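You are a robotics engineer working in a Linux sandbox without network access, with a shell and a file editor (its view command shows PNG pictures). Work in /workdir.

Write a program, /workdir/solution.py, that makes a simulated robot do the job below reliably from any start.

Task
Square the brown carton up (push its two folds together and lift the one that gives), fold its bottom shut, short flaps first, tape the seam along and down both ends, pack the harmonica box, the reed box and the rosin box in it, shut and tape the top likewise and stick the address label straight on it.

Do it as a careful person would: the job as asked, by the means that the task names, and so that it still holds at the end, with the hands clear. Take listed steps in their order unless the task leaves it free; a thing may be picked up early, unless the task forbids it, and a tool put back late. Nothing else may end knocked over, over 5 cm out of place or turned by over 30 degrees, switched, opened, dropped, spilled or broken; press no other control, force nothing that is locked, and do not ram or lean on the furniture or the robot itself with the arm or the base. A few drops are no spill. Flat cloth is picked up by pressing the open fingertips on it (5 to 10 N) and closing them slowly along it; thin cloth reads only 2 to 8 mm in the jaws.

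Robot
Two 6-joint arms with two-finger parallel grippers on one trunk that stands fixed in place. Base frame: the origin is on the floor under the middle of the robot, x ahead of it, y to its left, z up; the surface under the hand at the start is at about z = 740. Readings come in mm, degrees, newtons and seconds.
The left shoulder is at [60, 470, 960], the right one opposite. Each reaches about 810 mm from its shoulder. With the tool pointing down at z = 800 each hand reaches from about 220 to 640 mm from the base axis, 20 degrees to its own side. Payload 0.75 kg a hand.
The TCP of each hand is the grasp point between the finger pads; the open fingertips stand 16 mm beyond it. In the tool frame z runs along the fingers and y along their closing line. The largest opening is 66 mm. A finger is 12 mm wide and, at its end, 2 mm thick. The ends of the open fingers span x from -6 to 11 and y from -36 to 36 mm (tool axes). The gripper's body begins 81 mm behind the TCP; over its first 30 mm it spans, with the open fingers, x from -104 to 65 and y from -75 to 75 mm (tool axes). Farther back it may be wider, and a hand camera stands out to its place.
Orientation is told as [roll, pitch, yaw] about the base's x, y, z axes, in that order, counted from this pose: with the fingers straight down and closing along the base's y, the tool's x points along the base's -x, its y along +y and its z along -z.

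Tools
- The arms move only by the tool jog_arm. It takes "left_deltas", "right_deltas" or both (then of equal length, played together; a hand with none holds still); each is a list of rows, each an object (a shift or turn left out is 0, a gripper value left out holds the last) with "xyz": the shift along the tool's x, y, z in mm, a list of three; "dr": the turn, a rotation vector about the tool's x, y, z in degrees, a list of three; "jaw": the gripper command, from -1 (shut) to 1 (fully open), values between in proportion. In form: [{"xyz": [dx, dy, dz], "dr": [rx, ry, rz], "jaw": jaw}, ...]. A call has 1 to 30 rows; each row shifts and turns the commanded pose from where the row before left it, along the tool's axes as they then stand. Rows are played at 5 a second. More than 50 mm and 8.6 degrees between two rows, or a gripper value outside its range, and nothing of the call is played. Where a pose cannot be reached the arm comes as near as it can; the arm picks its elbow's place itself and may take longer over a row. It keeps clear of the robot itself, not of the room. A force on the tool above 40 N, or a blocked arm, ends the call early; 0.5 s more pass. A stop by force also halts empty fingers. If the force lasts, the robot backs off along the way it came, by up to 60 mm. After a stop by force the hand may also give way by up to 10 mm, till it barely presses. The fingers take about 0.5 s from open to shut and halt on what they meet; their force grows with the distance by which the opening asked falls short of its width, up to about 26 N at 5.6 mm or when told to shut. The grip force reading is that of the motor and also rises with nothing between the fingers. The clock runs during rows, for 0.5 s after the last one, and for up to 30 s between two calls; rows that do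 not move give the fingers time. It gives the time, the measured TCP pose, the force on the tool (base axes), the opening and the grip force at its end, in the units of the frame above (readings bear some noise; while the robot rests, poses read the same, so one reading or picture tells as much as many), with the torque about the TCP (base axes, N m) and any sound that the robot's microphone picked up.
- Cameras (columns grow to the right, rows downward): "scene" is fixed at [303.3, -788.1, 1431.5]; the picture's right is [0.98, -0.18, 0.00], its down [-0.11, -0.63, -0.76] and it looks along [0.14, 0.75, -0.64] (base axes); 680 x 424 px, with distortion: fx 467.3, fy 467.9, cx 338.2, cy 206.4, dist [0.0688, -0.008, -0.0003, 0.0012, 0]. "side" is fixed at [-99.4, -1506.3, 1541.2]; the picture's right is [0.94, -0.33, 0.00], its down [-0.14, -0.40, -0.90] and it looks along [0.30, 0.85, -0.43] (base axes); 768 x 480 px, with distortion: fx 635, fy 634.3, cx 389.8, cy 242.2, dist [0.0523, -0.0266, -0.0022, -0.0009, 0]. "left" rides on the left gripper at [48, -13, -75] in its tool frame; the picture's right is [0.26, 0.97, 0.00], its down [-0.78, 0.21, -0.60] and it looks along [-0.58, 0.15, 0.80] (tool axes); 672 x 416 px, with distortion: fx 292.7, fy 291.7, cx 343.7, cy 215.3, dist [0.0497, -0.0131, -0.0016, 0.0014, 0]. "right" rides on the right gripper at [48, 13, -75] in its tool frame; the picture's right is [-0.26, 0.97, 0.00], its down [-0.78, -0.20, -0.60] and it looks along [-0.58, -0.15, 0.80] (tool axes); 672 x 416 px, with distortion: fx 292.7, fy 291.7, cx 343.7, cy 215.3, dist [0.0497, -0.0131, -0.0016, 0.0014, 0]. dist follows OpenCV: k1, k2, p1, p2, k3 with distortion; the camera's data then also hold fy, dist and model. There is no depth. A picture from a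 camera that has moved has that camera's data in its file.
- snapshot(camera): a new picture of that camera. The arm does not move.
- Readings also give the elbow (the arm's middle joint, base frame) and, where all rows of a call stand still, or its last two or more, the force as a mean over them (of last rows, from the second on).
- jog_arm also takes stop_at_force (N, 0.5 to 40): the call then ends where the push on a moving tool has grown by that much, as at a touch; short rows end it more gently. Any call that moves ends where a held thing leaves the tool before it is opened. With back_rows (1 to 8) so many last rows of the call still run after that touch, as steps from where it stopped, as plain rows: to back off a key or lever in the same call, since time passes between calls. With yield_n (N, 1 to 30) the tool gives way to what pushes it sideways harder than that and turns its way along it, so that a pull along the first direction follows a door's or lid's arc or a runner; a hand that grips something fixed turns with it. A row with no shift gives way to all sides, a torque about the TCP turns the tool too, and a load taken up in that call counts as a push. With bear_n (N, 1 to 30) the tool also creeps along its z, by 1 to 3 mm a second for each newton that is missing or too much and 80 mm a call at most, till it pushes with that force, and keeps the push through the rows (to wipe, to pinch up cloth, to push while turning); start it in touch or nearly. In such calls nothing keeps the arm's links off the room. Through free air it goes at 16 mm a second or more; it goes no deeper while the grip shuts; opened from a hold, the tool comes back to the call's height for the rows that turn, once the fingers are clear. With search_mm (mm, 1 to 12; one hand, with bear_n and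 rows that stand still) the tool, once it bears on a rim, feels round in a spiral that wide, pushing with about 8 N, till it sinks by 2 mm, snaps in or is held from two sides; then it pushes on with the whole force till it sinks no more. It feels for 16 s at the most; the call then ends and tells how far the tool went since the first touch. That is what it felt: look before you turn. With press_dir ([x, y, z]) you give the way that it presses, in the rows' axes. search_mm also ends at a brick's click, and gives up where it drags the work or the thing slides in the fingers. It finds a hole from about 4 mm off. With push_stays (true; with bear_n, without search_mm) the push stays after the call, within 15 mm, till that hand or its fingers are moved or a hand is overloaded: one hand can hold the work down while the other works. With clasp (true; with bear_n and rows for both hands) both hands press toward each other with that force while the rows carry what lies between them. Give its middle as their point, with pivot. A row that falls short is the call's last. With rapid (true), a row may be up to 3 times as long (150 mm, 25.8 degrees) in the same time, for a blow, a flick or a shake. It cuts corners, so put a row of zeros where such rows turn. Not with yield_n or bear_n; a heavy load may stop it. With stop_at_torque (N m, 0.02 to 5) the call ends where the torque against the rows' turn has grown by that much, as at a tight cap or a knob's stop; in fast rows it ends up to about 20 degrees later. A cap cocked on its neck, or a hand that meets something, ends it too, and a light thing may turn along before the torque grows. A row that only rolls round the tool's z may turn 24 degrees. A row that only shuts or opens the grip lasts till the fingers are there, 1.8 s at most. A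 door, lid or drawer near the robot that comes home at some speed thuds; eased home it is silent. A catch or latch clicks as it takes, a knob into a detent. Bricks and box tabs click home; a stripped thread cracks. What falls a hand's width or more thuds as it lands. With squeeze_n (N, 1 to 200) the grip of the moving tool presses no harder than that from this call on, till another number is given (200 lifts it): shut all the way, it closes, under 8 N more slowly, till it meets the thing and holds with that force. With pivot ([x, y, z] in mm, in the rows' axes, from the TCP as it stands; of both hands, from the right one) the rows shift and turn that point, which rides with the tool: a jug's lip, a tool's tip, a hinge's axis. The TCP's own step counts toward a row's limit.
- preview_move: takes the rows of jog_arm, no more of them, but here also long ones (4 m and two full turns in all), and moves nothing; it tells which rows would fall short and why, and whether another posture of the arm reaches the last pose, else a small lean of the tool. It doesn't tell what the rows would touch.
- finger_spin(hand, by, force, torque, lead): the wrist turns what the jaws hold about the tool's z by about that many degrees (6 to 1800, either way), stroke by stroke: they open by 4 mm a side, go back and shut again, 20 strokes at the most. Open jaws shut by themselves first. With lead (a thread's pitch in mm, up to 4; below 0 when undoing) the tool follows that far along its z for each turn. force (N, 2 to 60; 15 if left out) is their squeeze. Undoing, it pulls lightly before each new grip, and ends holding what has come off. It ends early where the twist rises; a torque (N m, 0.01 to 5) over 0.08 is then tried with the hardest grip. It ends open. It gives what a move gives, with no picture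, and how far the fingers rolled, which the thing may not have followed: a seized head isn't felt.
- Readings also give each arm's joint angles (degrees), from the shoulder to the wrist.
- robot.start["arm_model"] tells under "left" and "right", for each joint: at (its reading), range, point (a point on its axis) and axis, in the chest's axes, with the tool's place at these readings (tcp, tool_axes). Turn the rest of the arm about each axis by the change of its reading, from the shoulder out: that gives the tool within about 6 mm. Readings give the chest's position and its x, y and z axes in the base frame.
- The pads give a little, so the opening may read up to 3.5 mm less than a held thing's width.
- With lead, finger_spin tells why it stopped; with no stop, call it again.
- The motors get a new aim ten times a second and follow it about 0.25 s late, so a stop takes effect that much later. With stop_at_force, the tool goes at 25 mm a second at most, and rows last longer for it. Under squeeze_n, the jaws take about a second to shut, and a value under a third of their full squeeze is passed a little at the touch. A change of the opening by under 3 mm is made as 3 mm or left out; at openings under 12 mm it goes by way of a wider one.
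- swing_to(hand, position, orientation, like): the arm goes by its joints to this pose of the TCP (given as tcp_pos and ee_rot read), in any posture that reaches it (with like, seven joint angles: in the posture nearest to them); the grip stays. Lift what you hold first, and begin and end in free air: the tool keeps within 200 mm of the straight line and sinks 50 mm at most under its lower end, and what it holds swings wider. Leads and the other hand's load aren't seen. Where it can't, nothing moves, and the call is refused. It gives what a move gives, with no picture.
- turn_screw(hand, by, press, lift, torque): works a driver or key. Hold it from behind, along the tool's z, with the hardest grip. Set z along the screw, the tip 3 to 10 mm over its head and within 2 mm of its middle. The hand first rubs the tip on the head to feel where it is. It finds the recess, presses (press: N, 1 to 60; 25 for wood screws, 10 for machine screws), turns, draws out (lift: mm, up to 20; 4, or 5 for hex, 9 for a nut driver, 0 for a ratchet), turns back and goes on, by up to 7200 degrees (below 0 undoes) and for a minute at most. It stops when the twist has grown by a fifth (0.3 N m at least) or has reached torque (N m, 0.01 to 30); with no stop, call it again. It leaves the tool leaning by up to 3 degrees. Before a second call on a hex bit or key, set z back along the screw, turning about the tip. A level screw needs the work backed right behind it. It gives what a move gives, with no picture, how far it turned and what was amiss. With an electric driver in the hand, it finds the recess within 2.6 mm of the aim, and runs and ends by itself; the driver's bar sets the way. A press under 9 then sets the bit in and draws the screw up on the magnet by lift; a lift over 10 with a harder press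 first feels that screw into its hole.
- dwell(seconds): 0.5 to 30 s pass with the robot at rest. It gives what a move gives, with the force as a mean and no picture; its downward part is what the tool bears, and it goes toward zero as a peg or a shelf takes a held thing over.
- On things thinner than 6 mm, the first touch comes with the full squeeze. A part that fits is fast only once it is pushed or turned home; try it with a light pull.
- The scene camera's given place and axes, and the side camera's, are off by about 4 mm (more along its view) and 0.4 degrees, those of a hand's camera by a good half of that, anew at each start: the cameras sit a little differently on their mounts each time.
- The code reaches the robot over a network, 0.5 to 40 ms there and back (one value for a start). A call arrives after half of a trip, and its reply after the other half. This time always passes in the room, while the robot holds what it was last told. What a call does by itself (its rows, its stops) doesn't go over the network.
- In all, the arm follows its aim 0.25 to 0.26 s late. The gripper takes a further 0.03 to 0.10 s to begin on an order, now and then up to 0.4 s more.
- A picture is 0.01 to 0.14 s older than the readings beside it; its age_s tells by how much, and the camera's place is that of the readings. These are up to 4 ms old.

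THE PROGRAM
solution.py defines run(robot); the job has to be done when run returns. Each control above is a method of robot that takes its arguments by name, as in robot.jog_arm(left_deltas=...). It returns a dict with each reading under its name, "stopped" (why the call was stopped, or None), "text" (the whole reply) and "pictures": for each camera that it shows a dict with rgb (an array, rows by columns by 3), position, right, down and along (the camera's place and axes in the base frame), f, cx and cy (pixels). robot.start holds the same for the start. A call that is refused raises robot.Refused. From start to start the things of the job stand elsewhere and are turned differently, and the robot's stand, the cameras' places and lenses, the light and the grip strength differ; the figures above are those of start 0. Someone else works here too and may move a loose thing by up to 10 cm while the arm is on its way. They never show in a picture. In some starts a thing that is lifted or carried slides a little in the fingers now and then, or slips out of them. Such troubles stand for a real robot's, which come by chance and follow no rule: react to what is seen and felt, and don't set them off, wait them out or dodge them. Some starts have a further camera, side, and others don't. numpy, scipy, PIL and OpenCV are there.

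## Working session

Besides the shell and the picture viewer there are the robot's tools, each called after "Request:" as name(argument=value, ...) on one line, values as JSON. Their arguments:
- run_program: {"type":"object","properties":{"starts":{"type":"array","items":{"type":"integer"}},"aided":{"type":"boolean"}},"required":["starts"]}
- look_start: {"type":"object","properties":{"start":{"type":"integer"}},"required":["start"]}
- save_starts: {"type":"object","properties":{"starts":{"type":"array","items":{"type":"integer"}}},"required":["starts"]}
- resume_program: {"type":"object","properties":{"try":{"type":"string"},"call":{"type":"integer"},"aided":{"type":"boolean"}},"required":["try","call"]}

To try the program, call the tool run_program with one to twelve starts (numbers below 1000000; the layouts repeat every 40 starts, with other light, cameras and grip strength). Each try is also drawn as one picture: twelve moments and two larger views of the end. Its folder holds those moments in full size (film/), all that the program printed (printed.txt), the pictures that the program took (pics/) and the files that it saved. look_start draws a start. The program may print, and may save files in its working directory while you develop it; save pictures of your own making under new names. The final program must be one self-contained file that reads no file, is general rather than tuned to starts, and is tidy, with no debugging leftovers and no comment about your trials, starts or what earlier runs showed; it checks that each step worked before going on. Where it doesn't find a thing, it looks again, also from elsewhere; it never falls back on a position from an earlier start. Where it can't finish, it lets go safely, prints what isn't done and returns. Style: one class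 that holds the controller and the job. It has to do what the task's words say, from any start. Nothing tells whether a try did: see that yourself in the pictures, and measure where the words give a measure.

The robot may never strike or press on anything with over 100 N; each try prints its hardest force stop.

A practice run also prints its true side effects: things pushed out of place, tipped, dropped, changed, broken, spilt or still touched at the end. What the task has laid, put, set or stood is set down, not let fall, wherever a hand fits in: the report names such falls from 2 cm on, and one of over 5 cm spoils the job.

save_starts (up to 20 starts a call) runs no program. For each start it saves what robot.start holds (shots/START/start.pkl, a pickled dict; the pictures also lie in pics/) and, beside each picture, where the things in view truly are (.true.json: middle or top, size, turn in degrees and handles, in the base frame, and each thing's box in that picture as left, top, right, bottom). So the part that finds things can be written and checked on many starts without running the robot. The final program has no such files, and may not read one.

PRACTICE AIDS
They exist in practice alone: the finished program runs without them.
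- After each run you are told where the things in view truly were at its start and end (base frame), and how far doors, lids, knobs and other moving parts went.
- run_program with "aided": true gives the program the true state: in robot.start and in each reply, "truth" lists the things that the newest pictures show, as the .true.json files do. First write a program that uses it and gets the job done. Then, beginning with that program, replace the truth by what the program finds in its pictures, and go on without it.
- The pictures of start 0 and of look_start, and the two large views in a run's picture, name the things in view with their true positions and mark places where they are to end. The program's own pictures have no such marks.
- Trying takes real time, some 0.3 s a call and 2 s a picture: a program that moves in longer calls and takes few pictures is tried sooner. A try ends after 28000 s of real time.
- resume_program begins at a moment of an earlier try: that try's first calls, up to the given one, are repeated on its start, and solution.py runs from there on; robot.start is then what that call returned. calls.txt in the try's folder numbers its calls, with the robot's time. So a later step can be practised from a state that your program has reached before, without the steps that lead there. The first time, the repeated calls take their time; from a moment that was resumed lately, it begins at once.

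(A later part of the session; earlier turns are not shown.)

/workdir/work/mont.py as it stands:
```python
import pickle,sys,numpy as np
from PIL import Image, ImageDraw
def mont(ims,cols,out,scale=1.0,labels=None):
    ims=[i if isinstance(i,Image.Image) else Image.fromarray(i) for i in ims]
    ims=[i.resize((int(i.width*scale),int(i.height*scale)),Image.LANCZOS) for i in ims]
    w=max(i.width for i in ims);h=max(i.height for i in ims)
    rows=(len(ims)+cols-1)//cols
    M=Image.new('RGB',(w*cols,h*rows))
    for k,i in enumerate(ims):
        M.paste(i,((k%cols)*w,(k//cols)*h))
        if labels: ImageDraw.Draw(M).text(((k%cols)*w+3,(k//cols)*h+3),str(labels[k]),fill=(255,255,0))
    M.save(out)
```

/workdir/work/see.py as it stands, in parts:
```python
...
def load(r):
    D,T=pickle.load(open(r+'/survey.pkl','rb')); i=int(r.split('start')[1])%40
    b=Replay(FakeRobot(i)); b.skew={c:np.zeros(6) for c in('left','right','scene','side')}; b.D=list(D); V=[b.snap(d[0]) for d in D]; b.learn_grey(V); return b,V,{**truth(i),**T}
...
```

```bash
cd /workdir && cat work/src/55_clasp.py work/src/58_pack.py work/src/60_fold.py work/src/70_tape.py work/src/80_label.py
```

```text
    # ---- Moving the whole carton

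    @staticmethod
    def clasp(hand, tilt, roll, box, off=0, force=12):
        """A hand's pose with its open fingertips on the short wall of its side, level with the origin of box."""
        inward = vec(-SIDE[hand], 0, 0)
        pose = touching(-(LENGTH + off) * inward, lean(90 + 90 * SIDE[hand], tilt, roll), inward)
        return pressing(hand, placed(box, pose), (0 if off else force) * box[1] @ inward)

    def clasp_along(self, track, hold, options, common=((),)):
        """Takes the carton between the hands along track, its frames. hold(hand, frame, off, *option) is a hand's pose."""
        def way(hand, *option):
            steps = [(shifted(track[0], 15 * UP), 25), (track[0], 4), *[(box, 0) for box in track],
                     (track[-1], 6), (shifted(track[-1], 15 * UP), 25)]
            return [hold(hand, *step, *option) for step in steps]

        self.grip({h: OPENING for h in HANDS})
        ways = self.ready_both(way, {h: options for h in HANDS}, common, ignore=("carton",))
        self.confirm("carton")
        self.follow(part(ways, 1, 3), step=6)
        self.show("clasp")
        self.follow(part(ways, 3, -3), step=9, angle=4)
        self.show("carried")
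        self.follow(part(ways, -3), step=6)
        self.show("free")

    def swivel(self, yaw):
        """Turns the carton on the spot to yaw."""
        carton = self.things["carton"]
        spot, swing = carton.frame[0] - 45 * UP, turn_between(carton.frame[1], rz(yaw))[2]
        self.clasp_along([(spot, carton.frame[1] @ rz(share * swing)) for share in (0, 0.5, 1)],
                         lambda hand, box, off, tilt, roll: self.clasp(hand, tilt, roll, box, off, 9),
                         list(itertools.product((30, 42, 55), (0, 180))))
        self.locate("carton", thing(carton.shape, "brown", level(*carton.frame[0], yaw), carton.extras))

    def shove(self, place):
        """Slides the upright carton to place, held between the finger pads: first along its seam, then across."""
        carton = self.things["carton"]
        first, axes = vec(*carton.frame[0][:2], TABLE + 72), carton.frame[1]
        way = place + 74 * UP - first
        self.clasp_along([(p, axes) for p in (first, first + axes[:, 0] * (way @ axes[:, 0]), first + way)],
                         lambda hand, box, off: self.clasp(hand, 78, 0, box, off), [()])
        self.locate("carton", thing(carton.shape, "brown", (carton.frame[0] + way * (1, 1, 0), axes), carton.extras))

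    def turn_over(self):
        """Lifts the taped carton between the finger pads, rolls it over and sets it down at the packing place."""
        place = self.packing_place()
        if abs(wrap(yaw_of(self.things["carton"].frame) - yaw_of(place))) > 8:
            self.swivel(yaw_of(place))
        top = self.things["carton"].frame
        first, last = top[0] - 72 * UP, place[0] + 72 * UP
        aloft = vec(*(first + last)[:2] / 2, TABLE + 240)
        steps = [(first, 0), (first + 90 * UP, 0), *[(aloft, over) for over in np.linspace(0, 180, 9)],
                 *[(last + up * UP, 180) for up in (100, 15, -2)]]

        def hold(hand, step, off, sense, skew):
            middle, over = step
            return self.clasp(hand, 90 - 12 * cos(over), 180, (middle, top[1] @ rx(sense * over + skew)), off)

        self.clasp_along(steps, hold, [(0,), (18,), (-18,)], [(1,), (-1,)])
        self.locate("carton", thing(upright_shape, "brown", (place[0] + UPRIGHT * UP, top[1]), (0,) * 4), self.things["carton"])

    def to_taping_place(self):
        place = self.taping_place()
        if np.linalg.norm((self.things["carton"].frame[0] - place[0])[:2]) > 45:
            self.shove(place[0] + (16, 3, 0))
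        self.swivel(yaw_of(place))

    # ---- Moving the small boxes

    def carry(self, name, routes):
        """Takes a small box with the left hand and sets it down along the best of routes: lists of its poses."""
        box, (length, width, height) = self.things[name], ITEMS[name]
        other, opening = self.other_arm(LEFT), min(OPENING, width + 16)
        plans = []
        for tilt, roll in itertools.product((0, 12, -12, 22, -22, 40, -40), (0, 180)):
            hold = tip_at((0, 0, 8 - height / 2), lean(0, tilt, roll))
            tool = placed(box.frame, hold)
            first, path = self.rate(LEFT, [shifted(tool, 70 * UP), tool], (name,), opening, other)
            if first > 0:
                fingers = self.balls(LEFT, path[1], opening)[:2 * len(FINGER)]
                first = min(first, 2 * room_between(fingers, self.obstacles("table", name)) + 12)
            for route in routes if first > 0 else ():
                second, later = self.rate(LEFT, [placed(pose, hold) for pose in route], (name,), width + 10, other)
                if second > 0:
                    plans.append((min(first, second) + 0.05 * (first + second), path[0], later[0], hold, route))
        if not plans:
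            raise RuntimeError(f"the left hand finds no way to move the {name}")
        merit, q, later, hold, route = max(plans, key=lambda plan: plan[0])
        self.note(name, hold[1][:, 2], "score %.0f" % merit)
        self.grip({LEFT: OPENING})
        self.travel(LEFT, q)
        tool = placed(self.confirm(name, LEFT), hold)
        self.grip({LEFT: opening})
        self.go(LEFT, shifted(tool, 30 * UP))
        self.settle({LEFT: shifted(tool, 30 * UP)})
        self.nudge(LEFT, -30 * UP, step=8)
        self.grip({LEFT: 0}, squeeze_n=10)
        self.show("gripped", ("scene",))
        self.check_grip(LEFT, name, width)
        del self.room[name]
        self.load[LEFT] = np.array([(*seen_from(hold, level(x, 0, 0, 0))[0], width / 2) for x in vec(-0.5, 0, 0.5) * (length - width)])
        self.go(LEFT, shifted(tool, 70 * UP), step=10)
        self.travel(LEFT, later)
        poses = [placed(pose, hold) for pose in route]
        self.settle({LEFT: poses[0]})
        self.check_grip(LEFT, name, width)
        poses = [shifted(pose, self.goal(LEFT)[0] - poses[0][0]) for pose in poses]
        self.go(LEFT, *poses[1:-1], step=12)
        self.go(LEFT, poses[-1], step=5)
        self.show("down", ("scene",))
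        self.grip({LEFT: width + 8}, squeeze_n=200)
        self.load[LEFT] = np.zeros((0, 4))
        self.go(LEFT, *poses[-2::-1], step=12)
        self.grip({LEFT: OPENING})
        self.register(name, thing(box.shape, box.colour, level(*route[-1][0], yaw_of(route[-1]))))

    def check_grip(self, hand, name, width):
        if not width - 6 < self.gap(hand) < width + 4:
            raise RuntimeError(f"the {name} isn't in the {hand} hand")

    def pack(self, name):
        """Sets a box into the carton: the two long ones side by side in its middle, the small one on them."""
        top = self.things["carton"].frame
        side, floor = {"reed box": (1, -95), "harmonica box": (-1, -95), "rosin box": (0, -66)}[name]
        _, width, height = ITEMS[name]
        rest = floor + width / 2 * sin(15 * abs(side)) + height / 2 * cos(15 * side)
        steps = [(0, 135, 0), (0, 20, 0), (0, floor + 55, 0), (28, floor + 47, 15), (28, rest, 15)]
        self.room["carton"] = blocks(top, *[((s * (LENGTH - 2), 0, -8), (4, 2 * BREADTH, 188)) for s in (1, -1)],
                                     *[((0, s * (BREADTH - 2), -8), (2 * LENGTH, 4, 188)) for s in (1, -1)])
        self.carry(name, [[placed(top, (vec(0, y * side, z), rx(roll * side) @ rz(about))) for y, z, roll in steps] for about in (0, 180)])
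        del self.room[name]
        self.things[name].frame = placed(top, level(0, 28 * side, floor + height / 2, 0))
        self.show("packed", ("scene", "left"))
        self.register("carton", self.things["carton"])

    # ---- Folding the flaps

    def expect_flaps(self, near, right, far, left):
        """Looks at the carton, whose upper flaps should be turned in by these angles."""
        carton = self.things["carton"]
        return self.locate("carton", thing(carton.shape, "brown", carton.frame, (near, right, far, left)), carton).extras

    def fold_short(self, over=150):
        """Folds in both short flaps, so far and for so long that they spring back to level."""
        top = self.things["carton"].frame

        def push(hand, angle, roll, back=0):
            end = SIDE[hand]
            normal = vec(end * cos(angle), 0, sin(angle))
            point = vec(end * 120, 0, -3.5) + 64 * vec(-end * sin(angle), 0, cos(angle)) + (3.5 + back) * normal
            tool = lean(90 + 90 * end, np.interp(angle, (95, 150), (42, 8)), roll)
            return placed(top, touching(point, tool, -normal))

        def way(hand, roll):
            return [shifted(push(hand, 0, roll, 15), 45 * UP), push(hand, 0, roll, 12),
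                    *[push(hand, a, roll) for a in np.linspace(0, over, 10)],
                    push(hand, 120, roll, 5), push(hand, 95, roll, 10), backed(push(hand, 90, roll, 30), 70)]

        self.grip({h: 0 for h in HANDS})
        ways = self.ready_both(way, {h: [(0,), (180,)] for h in HANDS}, ignore=("carton",))
        self.confirm("carton")
        self.follow(part(ways, 1, -3), step=8)
        for seconds in (4, 8, 16):
            self.settle({h: ways[h][-4] for h in HANDS})
            self.call("dwell", seconds=seconds)
        self.show("dwelt", ("scene",))
        self.follow(part(ways, -3), step=12)
        self.show("free")
        self.expect_flaps(0, 90, 0, 90)

    def fold_long(self, side, angle=80):
        """Takes a long flap by its left edge and turns it in, pressing the carton on the table meanwhile."""
        top, flaps = self.things["carton"].frame, self.things["carton"].extras.copy()

        def pinch(angle, tilt, roll, back=0):
            flap = placed(top, (vec(0, side * (BREADTH - 1.75), 0), rx(side * angle)))
            return placed(flap, (vec(-LENGTH + 14 - back, 0, 64), lean(0, tilt, roll)))

        angles = np.linspace(0, angle, 9)

        def way(*option):
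            return [pinch(0, *option, 55), *[pinch(a, *option) for a in angles], pinch(0.5 * angle, *option),
                    pinch(0.5 * angle, *option, 55)]

        self.grip({LEFT: 36})
        option, q = self.choose(LEFT, way, itertools.product((85, 75), (0, 180)), ignore=("carton",))
        self.travel(LEFT, q)
        self.confirm("carton")
        self.go(LEFT, pinch(0, *option), step=8)
        self.grip({LEFT: 0})
        self.show("pinched")
        forces = np.interp(angles, (0, 20, 45, 80), (8, 9, 5, 2.5))
        self.go(LEFT, *[pressing(LEFT, pinch(a, *option), -force * UP, (0, 0, 0)) for a, force in zip(angles, forces)], step=6, hold=3)
        self.show("folded", ("scene",))
        self.go(LEFT, *[pinch(a, *option) for a in (0.75 * angle, 0.5 * angle)], step=8)
        self.grip({LEFT: 36})
        self.go(LEFT, way(*option)[-1], step=10)
        self.show("free")
        flaps[1 + side] = 38
        self.expect_flaps(*flaps)

    def hold_shut(self, force=14):
        """Presses the near long flap down with the right hand, then both with the open left fingers astride the seam."""
        carton = self.things["carton"]
        top = carton.frame

        def helper(tilt, roll, angle, back=0):
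            normal = vec(0, -cos(angle), sin(angle))
            point = vec(70, 1.75 - BREADTH, 0) + 58 * vec(0, sin(angle), cos(angle)) + (1.75 + back) * normal
            return placed(top, touching(point, lean(90, tilt, roll), -normal))

        def press(tilt, roll, height, force=0):
            pose = placed(top, tip_at((-75, np.interp(height, (5, 52), (0, 13)), 2 + height), lean(0, tilt, roll)))
            return pressing(LEFT, pose, -force * UP)

        def way(hand, *option):
            if hand == LEFT:
                return [press(*option, 95)] * 6 + [press(*option, height) for height in (52, 25, 0)]
            return [shifted(helper(*option, 30, 20), 35 * UP), *[helper(*option, a) for a in (35, 50, 65, 78, 88, 88, 88, 88)]]

        self.grip({LEFT: OPENING, RIGHT: 0})
        ways = self.ready_both(way, {LEFT: list(itertools.product((35, 45), (0, 180))),
                                     RIGHT: list(itertools.product((25, 40), (0, 180)))}, ignore=("carton",))
        self.confirm("carton")
        self.follow(part(ways, 1, 6), step=8)
        self.settle({RIGHT: ways[RIGHT][5]})
        self.show("near")
        self.go(LEFT, *ways[LEFT][6:], step=8)
        self.go(LEFT, pressing(LEFT, ways[LEFT][-1], -force * UP), step=6)
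        self.show("both")
        self.nudge(RIGHT, 60 * UP)
        self.show("held")
        self.register("carton", thing(carton.shape, "brown", top, (90,) * 4))

    # ---- Taping

    def take_gun(self):
        """Takes the gun, which lies on its side, by its handle."""
        grasp = placed(self.things["gun"].frame, GUN_GRASP)
        self.grip({RIGHT: OPENING})
        self.ready(RIGHT, lambda: [shifted(grasp, 80 * UP), grasp], [()], ignore=("gun",), gap=50)
        gun = self.confirm("gun", RIGHT)
        self.places.setdefault("gun", gun)
        grasp = placed(gun, GUN_GRASP)
        self.grip({RIGHT: 50})
        self.go(RIGHT, shifted(grasp, 35 * UP))
        self.go(RIGHT, grasp, step=8)
        self.settle({RIGHT: grasp})
        self.grip({RIGHT: 0})
        self.check_grip(RIGHT, "gun", 23)
        self.on_gun = seen_from(gun, self.pose(RIGHT))
        self.burden[RIGHT] = 4.5, vec(25, -17, 26)
        self.load[RIGHT] = carried(seen_from(self.on_gun, level(0, 0, 0, 0)), GUN)
        self.go(RIGHT, shifted(grasp, 30 * UP), shifted(grasp, 150 * UP), step=8)
        del self.room["gun"]
        self.show("lifted", ("scene", "right"))

    def rolling(self, top, x, z, pitch, force=(0, 0), y=0):
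        """The right hand's pose with the gun's roller at x along the seam and z over the flaps, pushing with force."""
        axes = ry(pitch) @ rx(90)
        pose = placed(placed(top, (vec(x, y, z) - axes @ ROLLER, axes)), self.on_gun)
        return pressing(RIGHT, pose, top[1] @ vec(force[0], 0, force[1]), (ROLLER - self.on_gun[0]) @ self.on_gun[1])

    def tape(self):
        """Holds the flaps shut with the left hand, and tapes up the right end, along the seam and down the left end."""
        self.hold_shut()
        self.take_gun()
        top = self.confirm("carton")
        end = LENGTH + 11
        first = [(end + 30, -47, 88), (end, -47, 88), (end, -47, 88, (-5, 0)), (end, -5, 88, (-5, 0)), (end, 4, 86, (-2.5, 0)),
                 (end - 7, 15, 84), (LENGTH - 12, 14, 80, (0, -3)), (LENGTH - 25, 14, 80, (0, -6)), (5, 14, 80, (0, -6))]
        second = [(20 - LENGTH, 14, 66, (0, -6)), (-LENGTH - 4, 13, 56, (0, -3)), (-end - 9, 6, 45), (-end - 7, -6, 36),
                  (-end, -10, 32, (5, 0)), (-end, -48, 32, (5, 0))]
        cut = [(-end - 2, -48, 48), (-end - 10, -48, 66), (-end - 60, -40, 70), (-end - 60, 50, 70)]
        first, second, cut = ([self.rolling(top, *step) for step in steps] for steps in (first, second, cut))

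        def aside(azimuth, tilt, roll, height=0):
            return placed(top, tip_at((-10, 60 + height / 2, 2 + height), lean(azimuth, tilt, roll)))

        score, path = self.rate(RIGHT, first + second + cut, ("carton",))
        self.note("taping score", score)
        if score < 0:
            raise RuntimeError("the gun doesn't reach along the seam")
        self.travel(RIGHT, path[0])
        self.settle({RIGHT: first[0]})
        self.go(RIGHT, *first[1:3], step=5, hold=2)
        self.show("on"); self.roller(top)
        self.go(RIGHT, *first[3:], step=6)
        self.show("half"); self.roller(top)
        self.go(LEFT, shifted(self.pose(LEFT), 15 * UP), placed(top, tip_at((-130, 30, 60), lean(-10, 45, 0))), step=10)
        self.grip({LEFT: 0})
        option, q = self.choose(LEFT, lambda *o: [aside(*o, 30), aside(*o)], itertools.product((-45, -60, -75), (50, 60), (0, 180)),
                                ignore=("carton",))
        self.travel(LEFT, q)
        self.go(LEFT, aside(*option), pressing(LEFT, aside(*option), -12 * UP), step=6)
        self.go(RIGHT, *second, step=6)
        self.show("second", ("side",)); self.roller(top)
        for pose in cut:
            self.go(RIGHT, pose, step=10); self.roller(top)
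        self.go(LEFT, aside(*option, 50), step=10)
        self.show("free")
        self.put_gun(self.places["gun"])
        self.expect_flaps(90, 90, 90, 90)

    def put_gun(self, gun):
        grasp = placed(gun, self.on_gun)
        self.ready(RIGHT, lambda: [shifted(grasp, 90 * UP), shifted(grasp, 45 * UP)], [()])
        self.go(RIGHT, shifted(grasp, 20 * UP))
        self.go(RIGHT, grasp, step=5)
        self.burden[RIGHT], self.load[RIGHT], self.on_gun = (0, np.zeros(3)), np.zeros((0, 4)), None
        self.go(RIGHT, grasp, hold=1)
        self.grip({RIGHT: 50})
        self.go(RIGHT, shifted(grasp, 80 * UP), step=10)
        self.register("gun", thing(gun_shape, "blue", gun))
        self.grip({RIGHT: OPENING})
        self.confirm("gun", RIGHT)

    # ---- The label

    def take_label(self, label):
        """Pinches the label's free end, whose middle is the origin of label, and peels it off the feeder."""
        def pinch(tilt, roll, back=0, up=0):
            tool = lean(0, tilt, roll)
            return placed(label, (vec(15 - back, 0, up) - tool @ vec(2, 0, 16), tool))

        def way(*option):
            return [pinch(*option, 35, 25), pinch(*option, 25), pinch(*option), pinch(*option, 0, 30), pinch(*option, 25, 100)]

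        self.grip({LEFT: 22})
        option, q = self.choose(LEFT, way, itertools.product((65, 55, 45), (90, -90)), ignore=("feeder",))
        self.travel(LEFT, q)
        poses = way(*option)
        self.go(LEFT, poses[1], step=8)
        self.settle({LEFT: poses[1]})
        self.nudge(LEFT, poses[2][0] - poses[1][0], step=6)
        self.show("at label")
        self.grip({LEFT: 0})
        self.show("pinched")
        self.go(LEFT, *poses[3:], step=6)
        self.show("peeled")
```

```bash
cd /workdir && cat work/dev.py work/lay3.py; cat runs/054_start1/solution.py; cat solution.py; nproc; free -g
```

```text
import sys,os,pickle,time
sys.path.insert(0,'/workdir/work')
os.system('cat /workdir/work/src/*.py > job_copy.py'); sys.path.insert(0,os.getcwd())
from job_copy import *
import job_copy
np.set_printoptions(suppress=True,linewidth=200,precision=1)
LOG=open('log.txt','w')
def log(*a): print(*a,file=LOG,flush=True)
CAL={1:{'right':vec(-.3,0,.2,.86,-.69,-2.65),'left':vec(.53,.28,-.65,-.79,.15,.86)}}
C=('scene','side')
class Dev(Packer):
    def __init__(s,robot,state=None,cal=None):
        s.n=0; s.truth={}
        if state:
            st=robot.start; robot0=FakeRobot(1); super().__init__(robot0); s.robot=robot
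        else: super().__init__(robot)
        if cal:
            s.offset={h:CAL[cal][h].copy() for h in HANDS}; s.aimed={h:s.joints(h) for h in HANDS}
        if state:
            if not state.startswith('/'):
                import glob; r,n=state.split('/'); state=glob.glob(f'/workdir/runs/{r}_*/{n}.pkl')[0]
            s.__dict__.update(pickle.load(open(state,'rb')))
            s.room={k:[v] if isinstance(v,tuple) else v for k,v in s.room.items()}
    def save(s,name):
        d={k:v for k,v in s.__dict__.items() if k!='robot'}; d['last']={k:v for k,v in s.last.items() if k not in('pictures','truth')}
        pickle.dump(d,open(name+'.pkl','wb')); log('SAVED',name,'call',s.n)
    def call(s,name,**k):
        s.n+=1; r=super().call(name,**k)
        if r.get('stopped'): log('  STOP',r['stopped'][:160])
        for ln in r.get('text','').splitlines():
            if any(w in ln.lower() for w in ('sound','heard','microphone')): log('  SOUND',ln[:200])
        if name=='snapshot': s.truth.update({t['name'].replace('brown carton ',''):t for t in r.get('truth',[])})
        return r
    def note(s,*a): log('  ',*a)
    def say(s,tag='',hs=HANDS):
        log(tag,'#%d t=%.0f'%(s.n,s.last['clock']),*['%s p%s e%s F%s g%.1f'%(h[0].upper(),s.pose(h)[0].round().astype(int),s.miss(h),np.round(s.last[h+'_force']).astype(int),s.gap(h)) for h in hs])
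    def show(s,tag='',cams=C,hs=HANDS):
        s.truth={}
        for c in cams: s.call('snapshot',camera=c)
        s.say(tag,hs); T=s.truth; c=T.get('brown carton',{})
        log('     carton',c.get('centre'),c.get('yaw'),c.get('tilt'),' '.join('%s=%d'%(''.join(w[0] for w in k.split()),t['now']) for k,t in sorted(T.items()) if 'now' in t and t['now'] and k!='back wall'))
    def room1(s):
        s.room.update(feeder=block((535,70,778),(150,120,76)),gun=blocks((vec(414,-586,769),rz(10)),*GUN_BOXES),leaflet=block((770,-260,890),(240,340,300)),
            harmonica=block((274,33,755),(115,40,30),102),reed=block((369,109,753),(85,52,26),-75),rosin=block((513,178,754),(55,45,28),156))
class FakeRobot:
    Refused=KeyError
    def __init__(s,i=1): s.start=pickle.load(open(f'/workdir/shots/{i}/start.pkl','rb'))
class Dry(Dev):
    quiet=False
    def call(s,name,**k):
        for h in HANDS:
            rows=k.get(h+'_deltas') or [{}]
            if 'jaw' in rows[-1]: s.last[h+'_finger_gap']=(rows[-1]['jaw']+1)*33
            q=s.aimed[h]-s.offset[h]; p,R=forward(h,q); s.last[h+'_joint angles']=np.insert(q,2,0); s.last[h+'_tcp_pos']=p
            s.last[h+'_ee_rot']=Rotation.from_matrix(R@DOWN.T).as_euler('xyz',degrees=True)
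        s.last['clock']+=.5+.2*max(len(k.get(h+'_deltas',[])) for h in HANDS)
        return {'stopped':None}
    def note(s,*a):
        if not s.quiet: print('  ',*a)
    def show(s,*a,**k): s.truth={}
    def save(s,*a): pass
def explain(b,hand,poses,ignore=()):
    for p in poses:
        w=p[0]-HAND*p[1][:,2]-SHOULDER[hand]
        print(p[0].round(),round(np.linalg.norm(w)),[(q.round(),round(b.clearance(hand,q,ignore,None,False))) for q in inverse(hand,p)])
def _choose(s,hand,way,options,**k):
    options=list(options)
    try: return Packer.choose(s,hand,way,options,**k)
    except RuntimeError:
        if not s.quiet:
            o=max(options,key=lambda o:(s.rate(hand,way(*o),**k)[0],sum(bool(inverse(hand,p)) for p in way(*o)))); print(o); explain(s,hand,way(*o),k.get('ignore',()))
        raise
Dry.choose=_choose
def _both(s,way,options,common=((),),**k):
    try: return Packer.ready_both(s,way,options,common,**k)
    except RuntimeError:
        if not s.quiet:
            for hand in HANDS:
                R=[(s.rate(hand,way(hand,*o),**k)[0],sum(bool(inverse(hand,p)) for p in way(hand,*o)),o) for o in [(*c,*o) for c in common for o in options[hand]]]; R.sort(reverse=True)
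                print(hand,[(round(r[0]),r[2]) for r in R[:6]])
                if R[0][0]<0: explain(s,hand,way(hand,*R[0][2]),k.get('ignore',()))
        raise
Dry.ready_both=_both
def true_top(s,p,yaw):
    c=s.truth.get('brown carton')
    if not c or 'inside' not in s.truth: return p,rz(yaw)
    return vec(*s.truth['inside']['top'][:2],p[2]),rz(yaw+wrap(c['yaw']-yaw,180))
Dev.true_top=true_top
def true_gun(s):
    """corrects on_gun from the truth"""
    t=s.truth.get('blue tape gun')
    if not t: return
    p,R=s.pose(RIGHT); c=R.T@(vec(*t['centre'])-p); h=R.T@(vec(*t['handles'][0])-p)
    G=s.on_gun[1].T  # gun axes in tool
    a,bb=unit(G@vec(-93.4,-17,0)),unit(h-c); G=turn(np.degrees(np.cross(a,bb)))@G
    new=(-G.T@c,G.T); old=s.on_gun
    log('   on_gun',new[0],turn_between(old[1],new[1]),'roller moved in tool',(ROLLER-new[0])@new[1]-(ROLLER-old[0])@old[1])
    s.on_gun=new
def roller(s,top):
    p,R=s.pose(RIGHT); r=p+R@((ROLLER-s.on_gun[0])@s.on_gun[1]); log('     roller',(r-top[0])@top[1],[ (k,t) for k,t in s.truth.items() if 'tape' in k and 'gun' not in k])
Dev.true_gun=true_gun; Dev.roller=roller
def true_item(s,name):
    t=s.truth.get(name) or s.memo[name]
    return vec(*t['centre']),rz(t['yaw'])
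Dev.true_item=true_item
GUNF=(vec(414,-586,769),rz(10))
def tt(b,top):
    top=b.true_top(top[0],heading(top[1][:,0])); log('TOP',top[0],round(heading(top[1][:,0]))); return top
def room(b,top,h): b.room['carton']=block((*top[0][:2],(740+top[0][2]+h)/2),(247,177,top[0][2]+h-740),heading(top[1][:,0]))
def park(b): b.travel(RIGHT,inverse(RIGHT,(vec(380,-520,1020),lean(0,20,0)))[0])
def _swing(s,hand,target):
    s.aimed[hand]=target; return Packer.swing(s,hand,target)
Dry.swing=_swing
def why(b,hand,poses,ignore=('carton',),other=None,gap=None):
    out=[]
    if not all(inverse(hand,p) for p in poses): return 'unreach %s'%[i for i,p in enumerate(poses) if not inverse(hand,p)]
    for first in inverse(hand,poses[0]):
        f=b.chain({hand:poses[1:]},{hand:first},60,15)
        if not f: out.append('jump'); continue
        P=np.array(f[0][hand]); names=list(b.room)
        cl={n:min(b.clearance(hand,q,[m for m in names if m!=n],None,False,gap) for q in P) for n in names if n not in ignore}
        cl['self']=min(b.clearance(hand,q,names,None,False,gap) for q in P)-.01
        if other is not None: cl['other']=min(b.clearance(hand,q,names,other,False,gap) for q in P)
        n=min(cl,key=cl.get)
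        out.append('q4 %d..%d q5 %d..%d q6 %d..%d q3>%d q2<%d %s %d first %d'%(P[:,3].min(),P[:,3].max(),P[:,4].min(),P[:,4].max(),P[:,5].min(),P[:,5].max(),P[:,2].min(),P[:,1].max(),n,cl[n],b.clearance(hand,first,(),other,True,gap)))
    return out
def _choose(s,hand,way,options,**k):
    options=list(options)
    try: return Packer.choose(s,hand,way,options,**k)
    except RuntimeError:
        if not s.quiet:
            for o in sorted(options,key=lambda o:-s.rate(hand,way(*o),**k)[0])[:6]: print('  ',hand,o,why(s,hand,way(*o),**{'ignore':(),**k}))
        raise
Dry.choose=_choose
def _both(s,way,options,common=((),),**k):
    try: return Packer.ready_both(s,way,options,common,**k)
    except RuntimeError:
        if not s.quiet:
            for hand in HANDS:
                for o in sorted([(*c,*o) for c in common for o in options[hand]],key=lambda o:-s.rate(hand,way(hand,*o),**k)[0])[:4]: print('  ',hand,o,why(s,hand,way(hand,*o),**k))
        raise
Dry.ready_both=_both
import sys; sys.path.insert(0,'/workdir/work')
from see import *
L=pickle.load(open('/workdir/work/layouts.pkl','rb'))
def setup(i,cls=Dry):
    b=cls(FakeRobot(i)); b.quiet=True; l=L[i]; f='/workdir/work/surv_%d.pkl'%i
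    if os.path.exists(f):
        d=pickle.load(open(f,'rb')); l={**l,**d['frames']}; b.edge=d['edge']; b.room['clutter']=d['room']['clutter']; left=L[i]['left']
    else:
        b.edge=min(l['edge'],295)-3; b.room['clutter']=block((b.edge+440+200,-280,880),(400,480,280))
    b.bare=((GRID[...,0]>b.edge)&(GRID[...,1]<max(l['left'],385))).astype(np.uint8)
    b.register('carton',thing(flat_shape,'brown',level(*l['carton'][0][:2],TABLE,yaw_of(l['carton']))))
    b.register('gun',thing(gun_shape,'blue',l['gun'])); b.register('label',thing(label_shape,'white',l['label']))
    for n in ITEMS: b.register(n,thing(box_shape(ITEMS[n]),ITEM_COLOURS[n],l[n]))
    return b
f=lambda p:'(%d,%d,%d)'%(*p[0][:2],yaw_of(p)) if p else 'NONE'
if __name__=='__main__':
  for i in range(40):
    t0=time.time(); b=setup(i)
    for n in ITEMS: del b.room[n]
    S=b.squaring_place()
    print(i,'edge',b.edge,f(b.things['carton'].frame),'S','same' if S is b.things['carton'].frame else f(S),'P',f(b.spot(level(384,-148,TABLE,-50),700)),'Q',f(b.spot(level(335,-45,TABLE,-85),600)),'gun',f(b.things['gun'].frame),'%.0fs'%(time.time()-t0))
import sys; sys.path.insert(0,'/workdir/work')
from dev import *
def run(robot):
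    b=Dev(robot,'053/s16')
    top=(vec(426,-114,842.5),rz(-46))
    def sh(tag,cams=('scene','side')):
        b.show(tag,cams); t=b.truth.get('address label')
        if t: log('    label',(vec(*t['centre'])-top[0])@top[1],t['yaw'],t['tilt'],t['foot_top_z'])
    b.take_label((vec(463,70,815),rz(0))); sh('held')
    def lay(side,tilt,roll,h,back=0):
        tool=lean(0,tilt,roll)
        return placed(top,(vec(-42-back,42*side,4+h)-tool@vec(2,0,16),tool))
    def press(az,tilt,roll,x,y,h=0,f=0):
        return pressing(RIGHT,placed(top,tip_at((x,y,2+h),lean(az,tilt,roll))),-f*UP)
    o,q=b.choose(LEFT,lambda *o:[lay(*o,95),lay(*o,0),lay(*o,4,40)],itertools.product((1,-1),(60,55),(90,-90)),ignore=('carton',))
    b.travel(LEFT,q); y=42*o[0]
    sh('over'); b.save('s1')
    for h in (70,55,40,25,10,0):
        b.go(LEFT,lay(*o,h),step=5); sh('h%d'%h)
    b.grip({RIGHT:0})
    r,q=b.choose(RIGHT,lambda *r:[press(*r,30,y,50),press(*r,30,y)],itertools.product((90,135,180),(20,35),(0,90,-90,180)),ignore=('carton',),other=b.other_arm(RIGHT))
    b.travel(RIGHT,q); b.go(RIGHT,press(*r,30,y),press(*r,30,y,0,6),step=6); sh('pressed',('scene','side','left'))
    b.call('jog_arm',left_deltas=[{'jaw':-0.7}]); b.go(LEFT,lay(*o,4),hold=2); sh('open',('scene','side','left'))
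    for back in (10,20,40):
        b.go(LEFT,lay(*o,4,back),step=4); sh('back',('scene','side','left'))
    b.go(LEFT,lay(*o,80,90)); b.go(RIGHT,press(*r,30,y,60)); sh('free',('scene','side','left'))
    b.save('s2')
import sys; sys.path.insert(0,'/workdir/work')
from dev import *
SURVEY = {LEFT: ((72, 18, 71, -38, 67, -122), (71, 30, 49, -51, 104, -137), (51, 20, 97, 98, 28, 14), (37, 46, 42, 42, 90, -33),
                 (13, 21, 92, 84, 62, 101), (-7, 8, 88, 51, 99, 29), (-6, -16, 116, 42, 56, 131)),
          RIGHT: ((67, 34, 58, -24, 101, 100), (76, 7, 104, -54, 86, -85), (56, -5, 140, -74, 62, -67), (-18, 12, 130, 71, 88, -11),
                  (-48, -1, 97, 53, 90, 103), (-57, -27, 134, 56, 61, 91), (-35, -23, 108, -1, 77, -139))}
REST={h:vec(0,-30,115,0,70,0) for h in HANDS}
def run(robot):
    b=Dev(robot); D=[]
    b.room['low']=block((500,0,780),(900,1500,80)); b.room['far']=block((820,-250,880),(400,700,300))
    def snap(c):
        r=b.call('snapshot',camera=c)
        if 'pictures' in r: D.append((c,r['pictures'][c],b.joints(c) if c in HANDS else None))
    b.travel(RIGHT,REST[RIGHT])
    for h in HANDS:
        for q in SURVEY[h]:
            b.travel(h,vec(*q)); snap(h); b.say('',(h,))
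        b.travel(h,REST[h])
    for c in ('scene','side'):
        if c in robot.start['pictures']: snap(c)
    pickle.dump((D,b.truth),open('survey.pkl','wb'))
2
               total        used        free      shared  buff/cache   available
Mem:               3           0           3           0           0           3
Swap:              0           0           0
```

```bash
cd /workdir && cat work/see.py; cat work/tr.py; ls runs | tail -20; ls runs/053_start1 | head -30; grep -n "carton" runs/049_start1/log.txt | sed -n '1,200p' | awk 'NR%4==0' | cut -c1-170; python3 -c "
import json
for t in json.load(open('shots/1/pics/000_scene.true.json'))['things'] if isinstance(json.load(open('shots/1/pics/000_scene.true.json')),dict) else json.load(open('shots/1/pics/000_scene.true.json')): print({k:v for k,v in t.items() if k!='box'})
" | cut -c1-330
```

```text
import sys,os,glob; os.chdir('/tmp/dry'); sys.path.insert(0,'/workdir/work')
from dev import *
from tr import truth
from mont import mont
np.set_printoptions(precision=2)
class Replay(Dev):
    def call(s,name,camera):
        c,p,q=s.D.pop(0); assert c==camera
        if q is not None: s.last[c+'_joint angles']=np.insert(q,2,0)
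        return {'pictures':{c:p}}
def load(r):
    D,T=pickle.load(open(r+'/survey.pkl','rb')); i=int(r.split('start')[1])%40
    b=Replay(FakeRobot(i)); b.skew={c:np.zeros(6) for c in('left','right','scene','side')}; b.D=list(D); V=[b.snap(d[0]) for d in D]; b.learn_grey(V); return b,V,{**truth(i),**T}
def draw(b,V,ks,scale=1,cols=2,out='/workdir/work/c1.png'):
    matches,_,(solids,eyes)=b.debug; ims=[]
    for k in ks:
        im=cv2.resize(np.clip(V[k].balanced*150,0,255).astype(np.uint8),None,fx=2,fy=2); 
        im[cv2.resize(V[k].hidden,None,fx=2,fy=2)>0,2]+=40
        for s in solids:
            i,j,sh=outline(s,eyes[k],4/V[k].focal[0]); C=np.vstack(s)
            if len(i):
                for u in project(V[k],eyes[k],C[i]+sh*(C[j]-C[i])): cv2.circle(im,tuple(np.clip(2*u+.5,-99,9999).round().astype(int).tolist()),0,(0,255,0),-1)
        for t,v,i,j,sh,px,o in matches:
            if v==k:
                for u in px: cv2.circle(im,tuple((2*u+.5).round().astype(int).tolist()),1,(255,0,255),-1)
        ims.append(im)
    mont(ims,cols,out,scale/2)
def terr(th,t,off=(0,0),dy=0,per=360):
    c=vec(*t['centre'])+rz(t['yaw'])@vec(*off,0); return '(%4.1f %4.1f %4.1f a%.2f)'%(*(th.frame[0]-c)[:2],wrap(heading(th.frame[1][:,0])-t['yaw']-dy,per),th.agreement)
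if __name__=='__main__':
  for r in sorted(glob.glob('/workdir/runs/055_*')):
    t0=time.time(); b,V,T=load(r)
    c=thing(flat_shape,'brown',(vec(0,0,TABLE),np.eye(3))); s=b.search(c,V,turns=range(0,180,4)); e0=terr(c,T['brown carton'],(85,0),0,180)
    if abs(wrap(heading(c.frame[1][:,0])-T['brown carton']['yaw']))>90: c.frame=c.frame[0],c.frame[1]@rz(180)
    b.fit([c],V,(25,18,10,6,4,3,3),True)
    print(r[-2:],'%.2f'%s,e0,terr(c,T['brown carton'],(85,0)),b.offset['left'],b.offset['right'],'%.2f %d %.0fs'%(np.median(abs(b.debug[1])),len(b.debug[1]),time.time()-t0))
    if r[-2:]=='60': draw(b,V,(0,2,8,10),1.3)
import json,glob
def truth(i):
    T={}
    for c in ['scene','side','left','right']:
        try: d=json.load(open(f'/workdir/shots/{i}/pics/000_{c}.true.json'))
        except: continue
        for t in d['things']: T.setdefault(t['name'],t)
    return T
047_start1
048_start1
049_start1
050_start1
051_start1
052_start1
053_start1
054_start1
055_start40
055_start42
055_start46
055_start48
055_start50
055_start54
055_start59
055_start60
055_start61
055_start65
055_start76
055_start79
__pycache__
calls.txt
film
film.png
job_copy.py
log.txt
pics
printed.txt
s11.pkl
s12.pkl
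s13.pkl
s14.pkl
s15.pkl
s16.pkl
solution.py
t1.pkl
11:     carton [396.0, -202.0, 742.0] -91.0 0 fbf=0 lw=69 rw=69
19:     carton [397.0, -203.0, 742.0] -90.0 0 fbf=0 ftf=0 lw=88 rw=88
28:     carton [395.0, -257.0, 742.0] -91.0 0 fbf=0 ftf=0 lw=135 rw=135
38:     carton [279.0, -170.0, 837.0] -90.0 46 bbf=-2 fbf=0 ftf=1 lw=92 rw=92
46:     carton [304.0, -200.0, 876.0] -52.0 90 bbf=-1 btf=0 fbf=0 lw=90 rw=90
59:     carton [304.0, -197.0, 876.0] -52.0 90 bbf=0 btf=0 fbf=0 lbf=87 lw=89 rbf=88 rw=89
67:     carton [305.0, -197.0, 876.0] -52.0 90 bbf=29 btf=0 fbf=0 lbf=87 lw=89 rbf=88 rw=89
75:     carton [305.0, -197.0, 876.0] -51.0 90 bbf=69 btf=0 fbf=0 ftf=0 lbf=88 lw=89 rbf=88 rw=89
85:     carton [305.0, -197.0, 876.0] -51.0 90 bbf=38 fbf=0 ftf=0 lbf=87 lw=89 rbf=88 rw=89
93:     carton [306.0, -196.0, 876.0] -51.0 90 bbf=38 fbf=28 ftf=0 lbf=87 lw=89 rbf=88 rw=89
101:     carton [304.0, -199.0, 876.0] -51.0 90 bbf=38 btf=0 fbf=69 ftf=1 lbf=88 lw=89 rbf=88 rw=89
112:     carton [316.0, -194.0, 876.0] -49.0 90 bbf=90 btf=1 fbf=90 ftf=1 lbf=90 lw=89 rbf=90 rw=89
122:     carton [315.0, -194.0, 876.0] -49.0 90 bbf=90 btf=0 fbf=90 ftf=2 lbf=90 lw=89 rbf=90
147:     carton [315.0, -194.0, 876.0] -49.0 90 bbf=90 btf=0 fbf=90 lbf=90 lw=89 rbf=90
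{'name': 'brown carton', 'centre': [390.0, -165.0, 742.0], 'size': [240.0, 101.0, 4.0], 'yaw': -90.0, 'tilt': 0, 'foot_top_z': [740.0, 743.0]}
{'name': 'harmonica box', 'centre': [274.0, 33.0, 755.0], 'size': [115.0, 40.0, 30.0], 'yaw': 102.0, 'tilt': 0, 'foot_top_z': [740.0, 770.0]}
{'name': 'brown carton inside', 'top': [345.0, -165.0, 828.0], 'size': [228.0, 158.0], 'yaw': -90.0}
{'name': 'reed box', 'centre': [369.0, 109.0, 753.0], 'size': [85.0, 52.0, 26.0], 'yaw': -75.0, 'tilt': 0, 'foot_top_z': [740.0, 766.0]}
{'name': 'rosin box', 'centre': [513.0, 178.0, 754.0], 'size': [55.0, 45.0, 28.0], 'yaw': 156.0, 'tilt': 0, 'foot_top_z': [740.0, 768.0]}
{'name': 'address label', 'centre': [520.0, 70.0, 815.0], 'size': [76.0, 114.0, 0.0], 'yaw': -90.0, 'tilt': 0, 'foot_top_z': [814.0, 816.0]}
{'name': 'brown carton back wall', 'centre': [390.0, -335.0, 752.0], 'moves': 'turns', 'axis': [-1.0, 0.0, 0.0], 'pivot': [390.0, -455.0, 750.0], 'now': 178.0, 'shut_open': [90.0, 0.0]}
{'name': 'brown carton back top flap', 'centre': [484.0, -335.0, 752.0], 'handles': [[519.0, -335.0, 752.0]], 'moves': 'turns', 'axis': [0.0, 1.0, 0.0], 'pivot': [441.0, -335.0, 752.0], 'now': 0.0, 'shut_open': [90.0, 0.0]}
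{'name': 'brown carton front top flap', 'centre': [484.0, -165.0, 742.0], 'handles': [[519.0, -165.0, 742.0]], 'moves': 'turns', 'axis': [0.0, -1.0, 0.0], 'pivot': [441.0, -165.0, 742.0], 'now': 0.0, 'shut_open': [90.0, 0.0]}
{'name': 'brown carton left wall', 'centre': [390.0, -130.0, 749.0], 'moves': 'turns', 'axis': [-1.0, 0.0, 0.0], 'pivot': [390.0, -215.0, 750.0], 'now': 2.0, 'shut_open': [90.0, 0.0]}
{'name': 'brown carton left top flap', 'centre': [480.0, -130.0, 749.0], 'handles': [[515.0, -130.0, 749.0]], 'moves': 'turns', 'axis': [0.0, 1.0, -0.03], 'pivot': [437.0, -130.0, 749.0], 'now': 0.0, 'shut_open': [90.0, 0.0]}
{'name': 'brown carton back bottom flap', 'centre': [296.0, -335.0, 752.0], 'handles': [[261.0, -374.0, 752.0]], 'moves': 'turns', 'axis': [0.0, -1.0, 0.0], 'pivot': [339.0, -335.0, 752.0], 'now': 0.0, 'shut_open': [90.0, 0.0]}
{'name': 'brown carton front bottom flap', 'centre': [296.0, -165.0, 742.0], 'handles': [[261.0, -126.0, 742.0]], 'moves': 'turns', 'axis': [0.0, 1.0, 0.0], 'pivot': [339.0, -165.0, 742.0], 'now': 0.0, 'shut_open': [90.0, 0.0]}
{'name': 'brown carton left bottom flap', 'centre': [300.0, -130.0, 749.0], 'handles': [[265.0, -157.0, 750.0]], 'moves': 'turns', 'axis': [0.0, -1.0, 0.03], 'pivot': [343.0, -130.0, 749.0], 'now': 0.0, 'shut_open': [90.0, 0.0]}
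{'name': 'label feeder', 'centre': [546.0, 70.0, 777.0], 'size': [120.0, 118.0, 75.0], 'yaw': -90.0, 'tilt': 0, 'foot_top_z': [740.0, 815.0]}
{'name': 'blue tape gun', 'centre': [414.0, -586.0, 769.0], 'size': [307.0, 125.0, 58.0], 'yaw': 10.0, 'tilt': 0, 'foot_top_z': [740.0, 798.0], 'handles': [[325.0, -619.0, 769.0]]}
```

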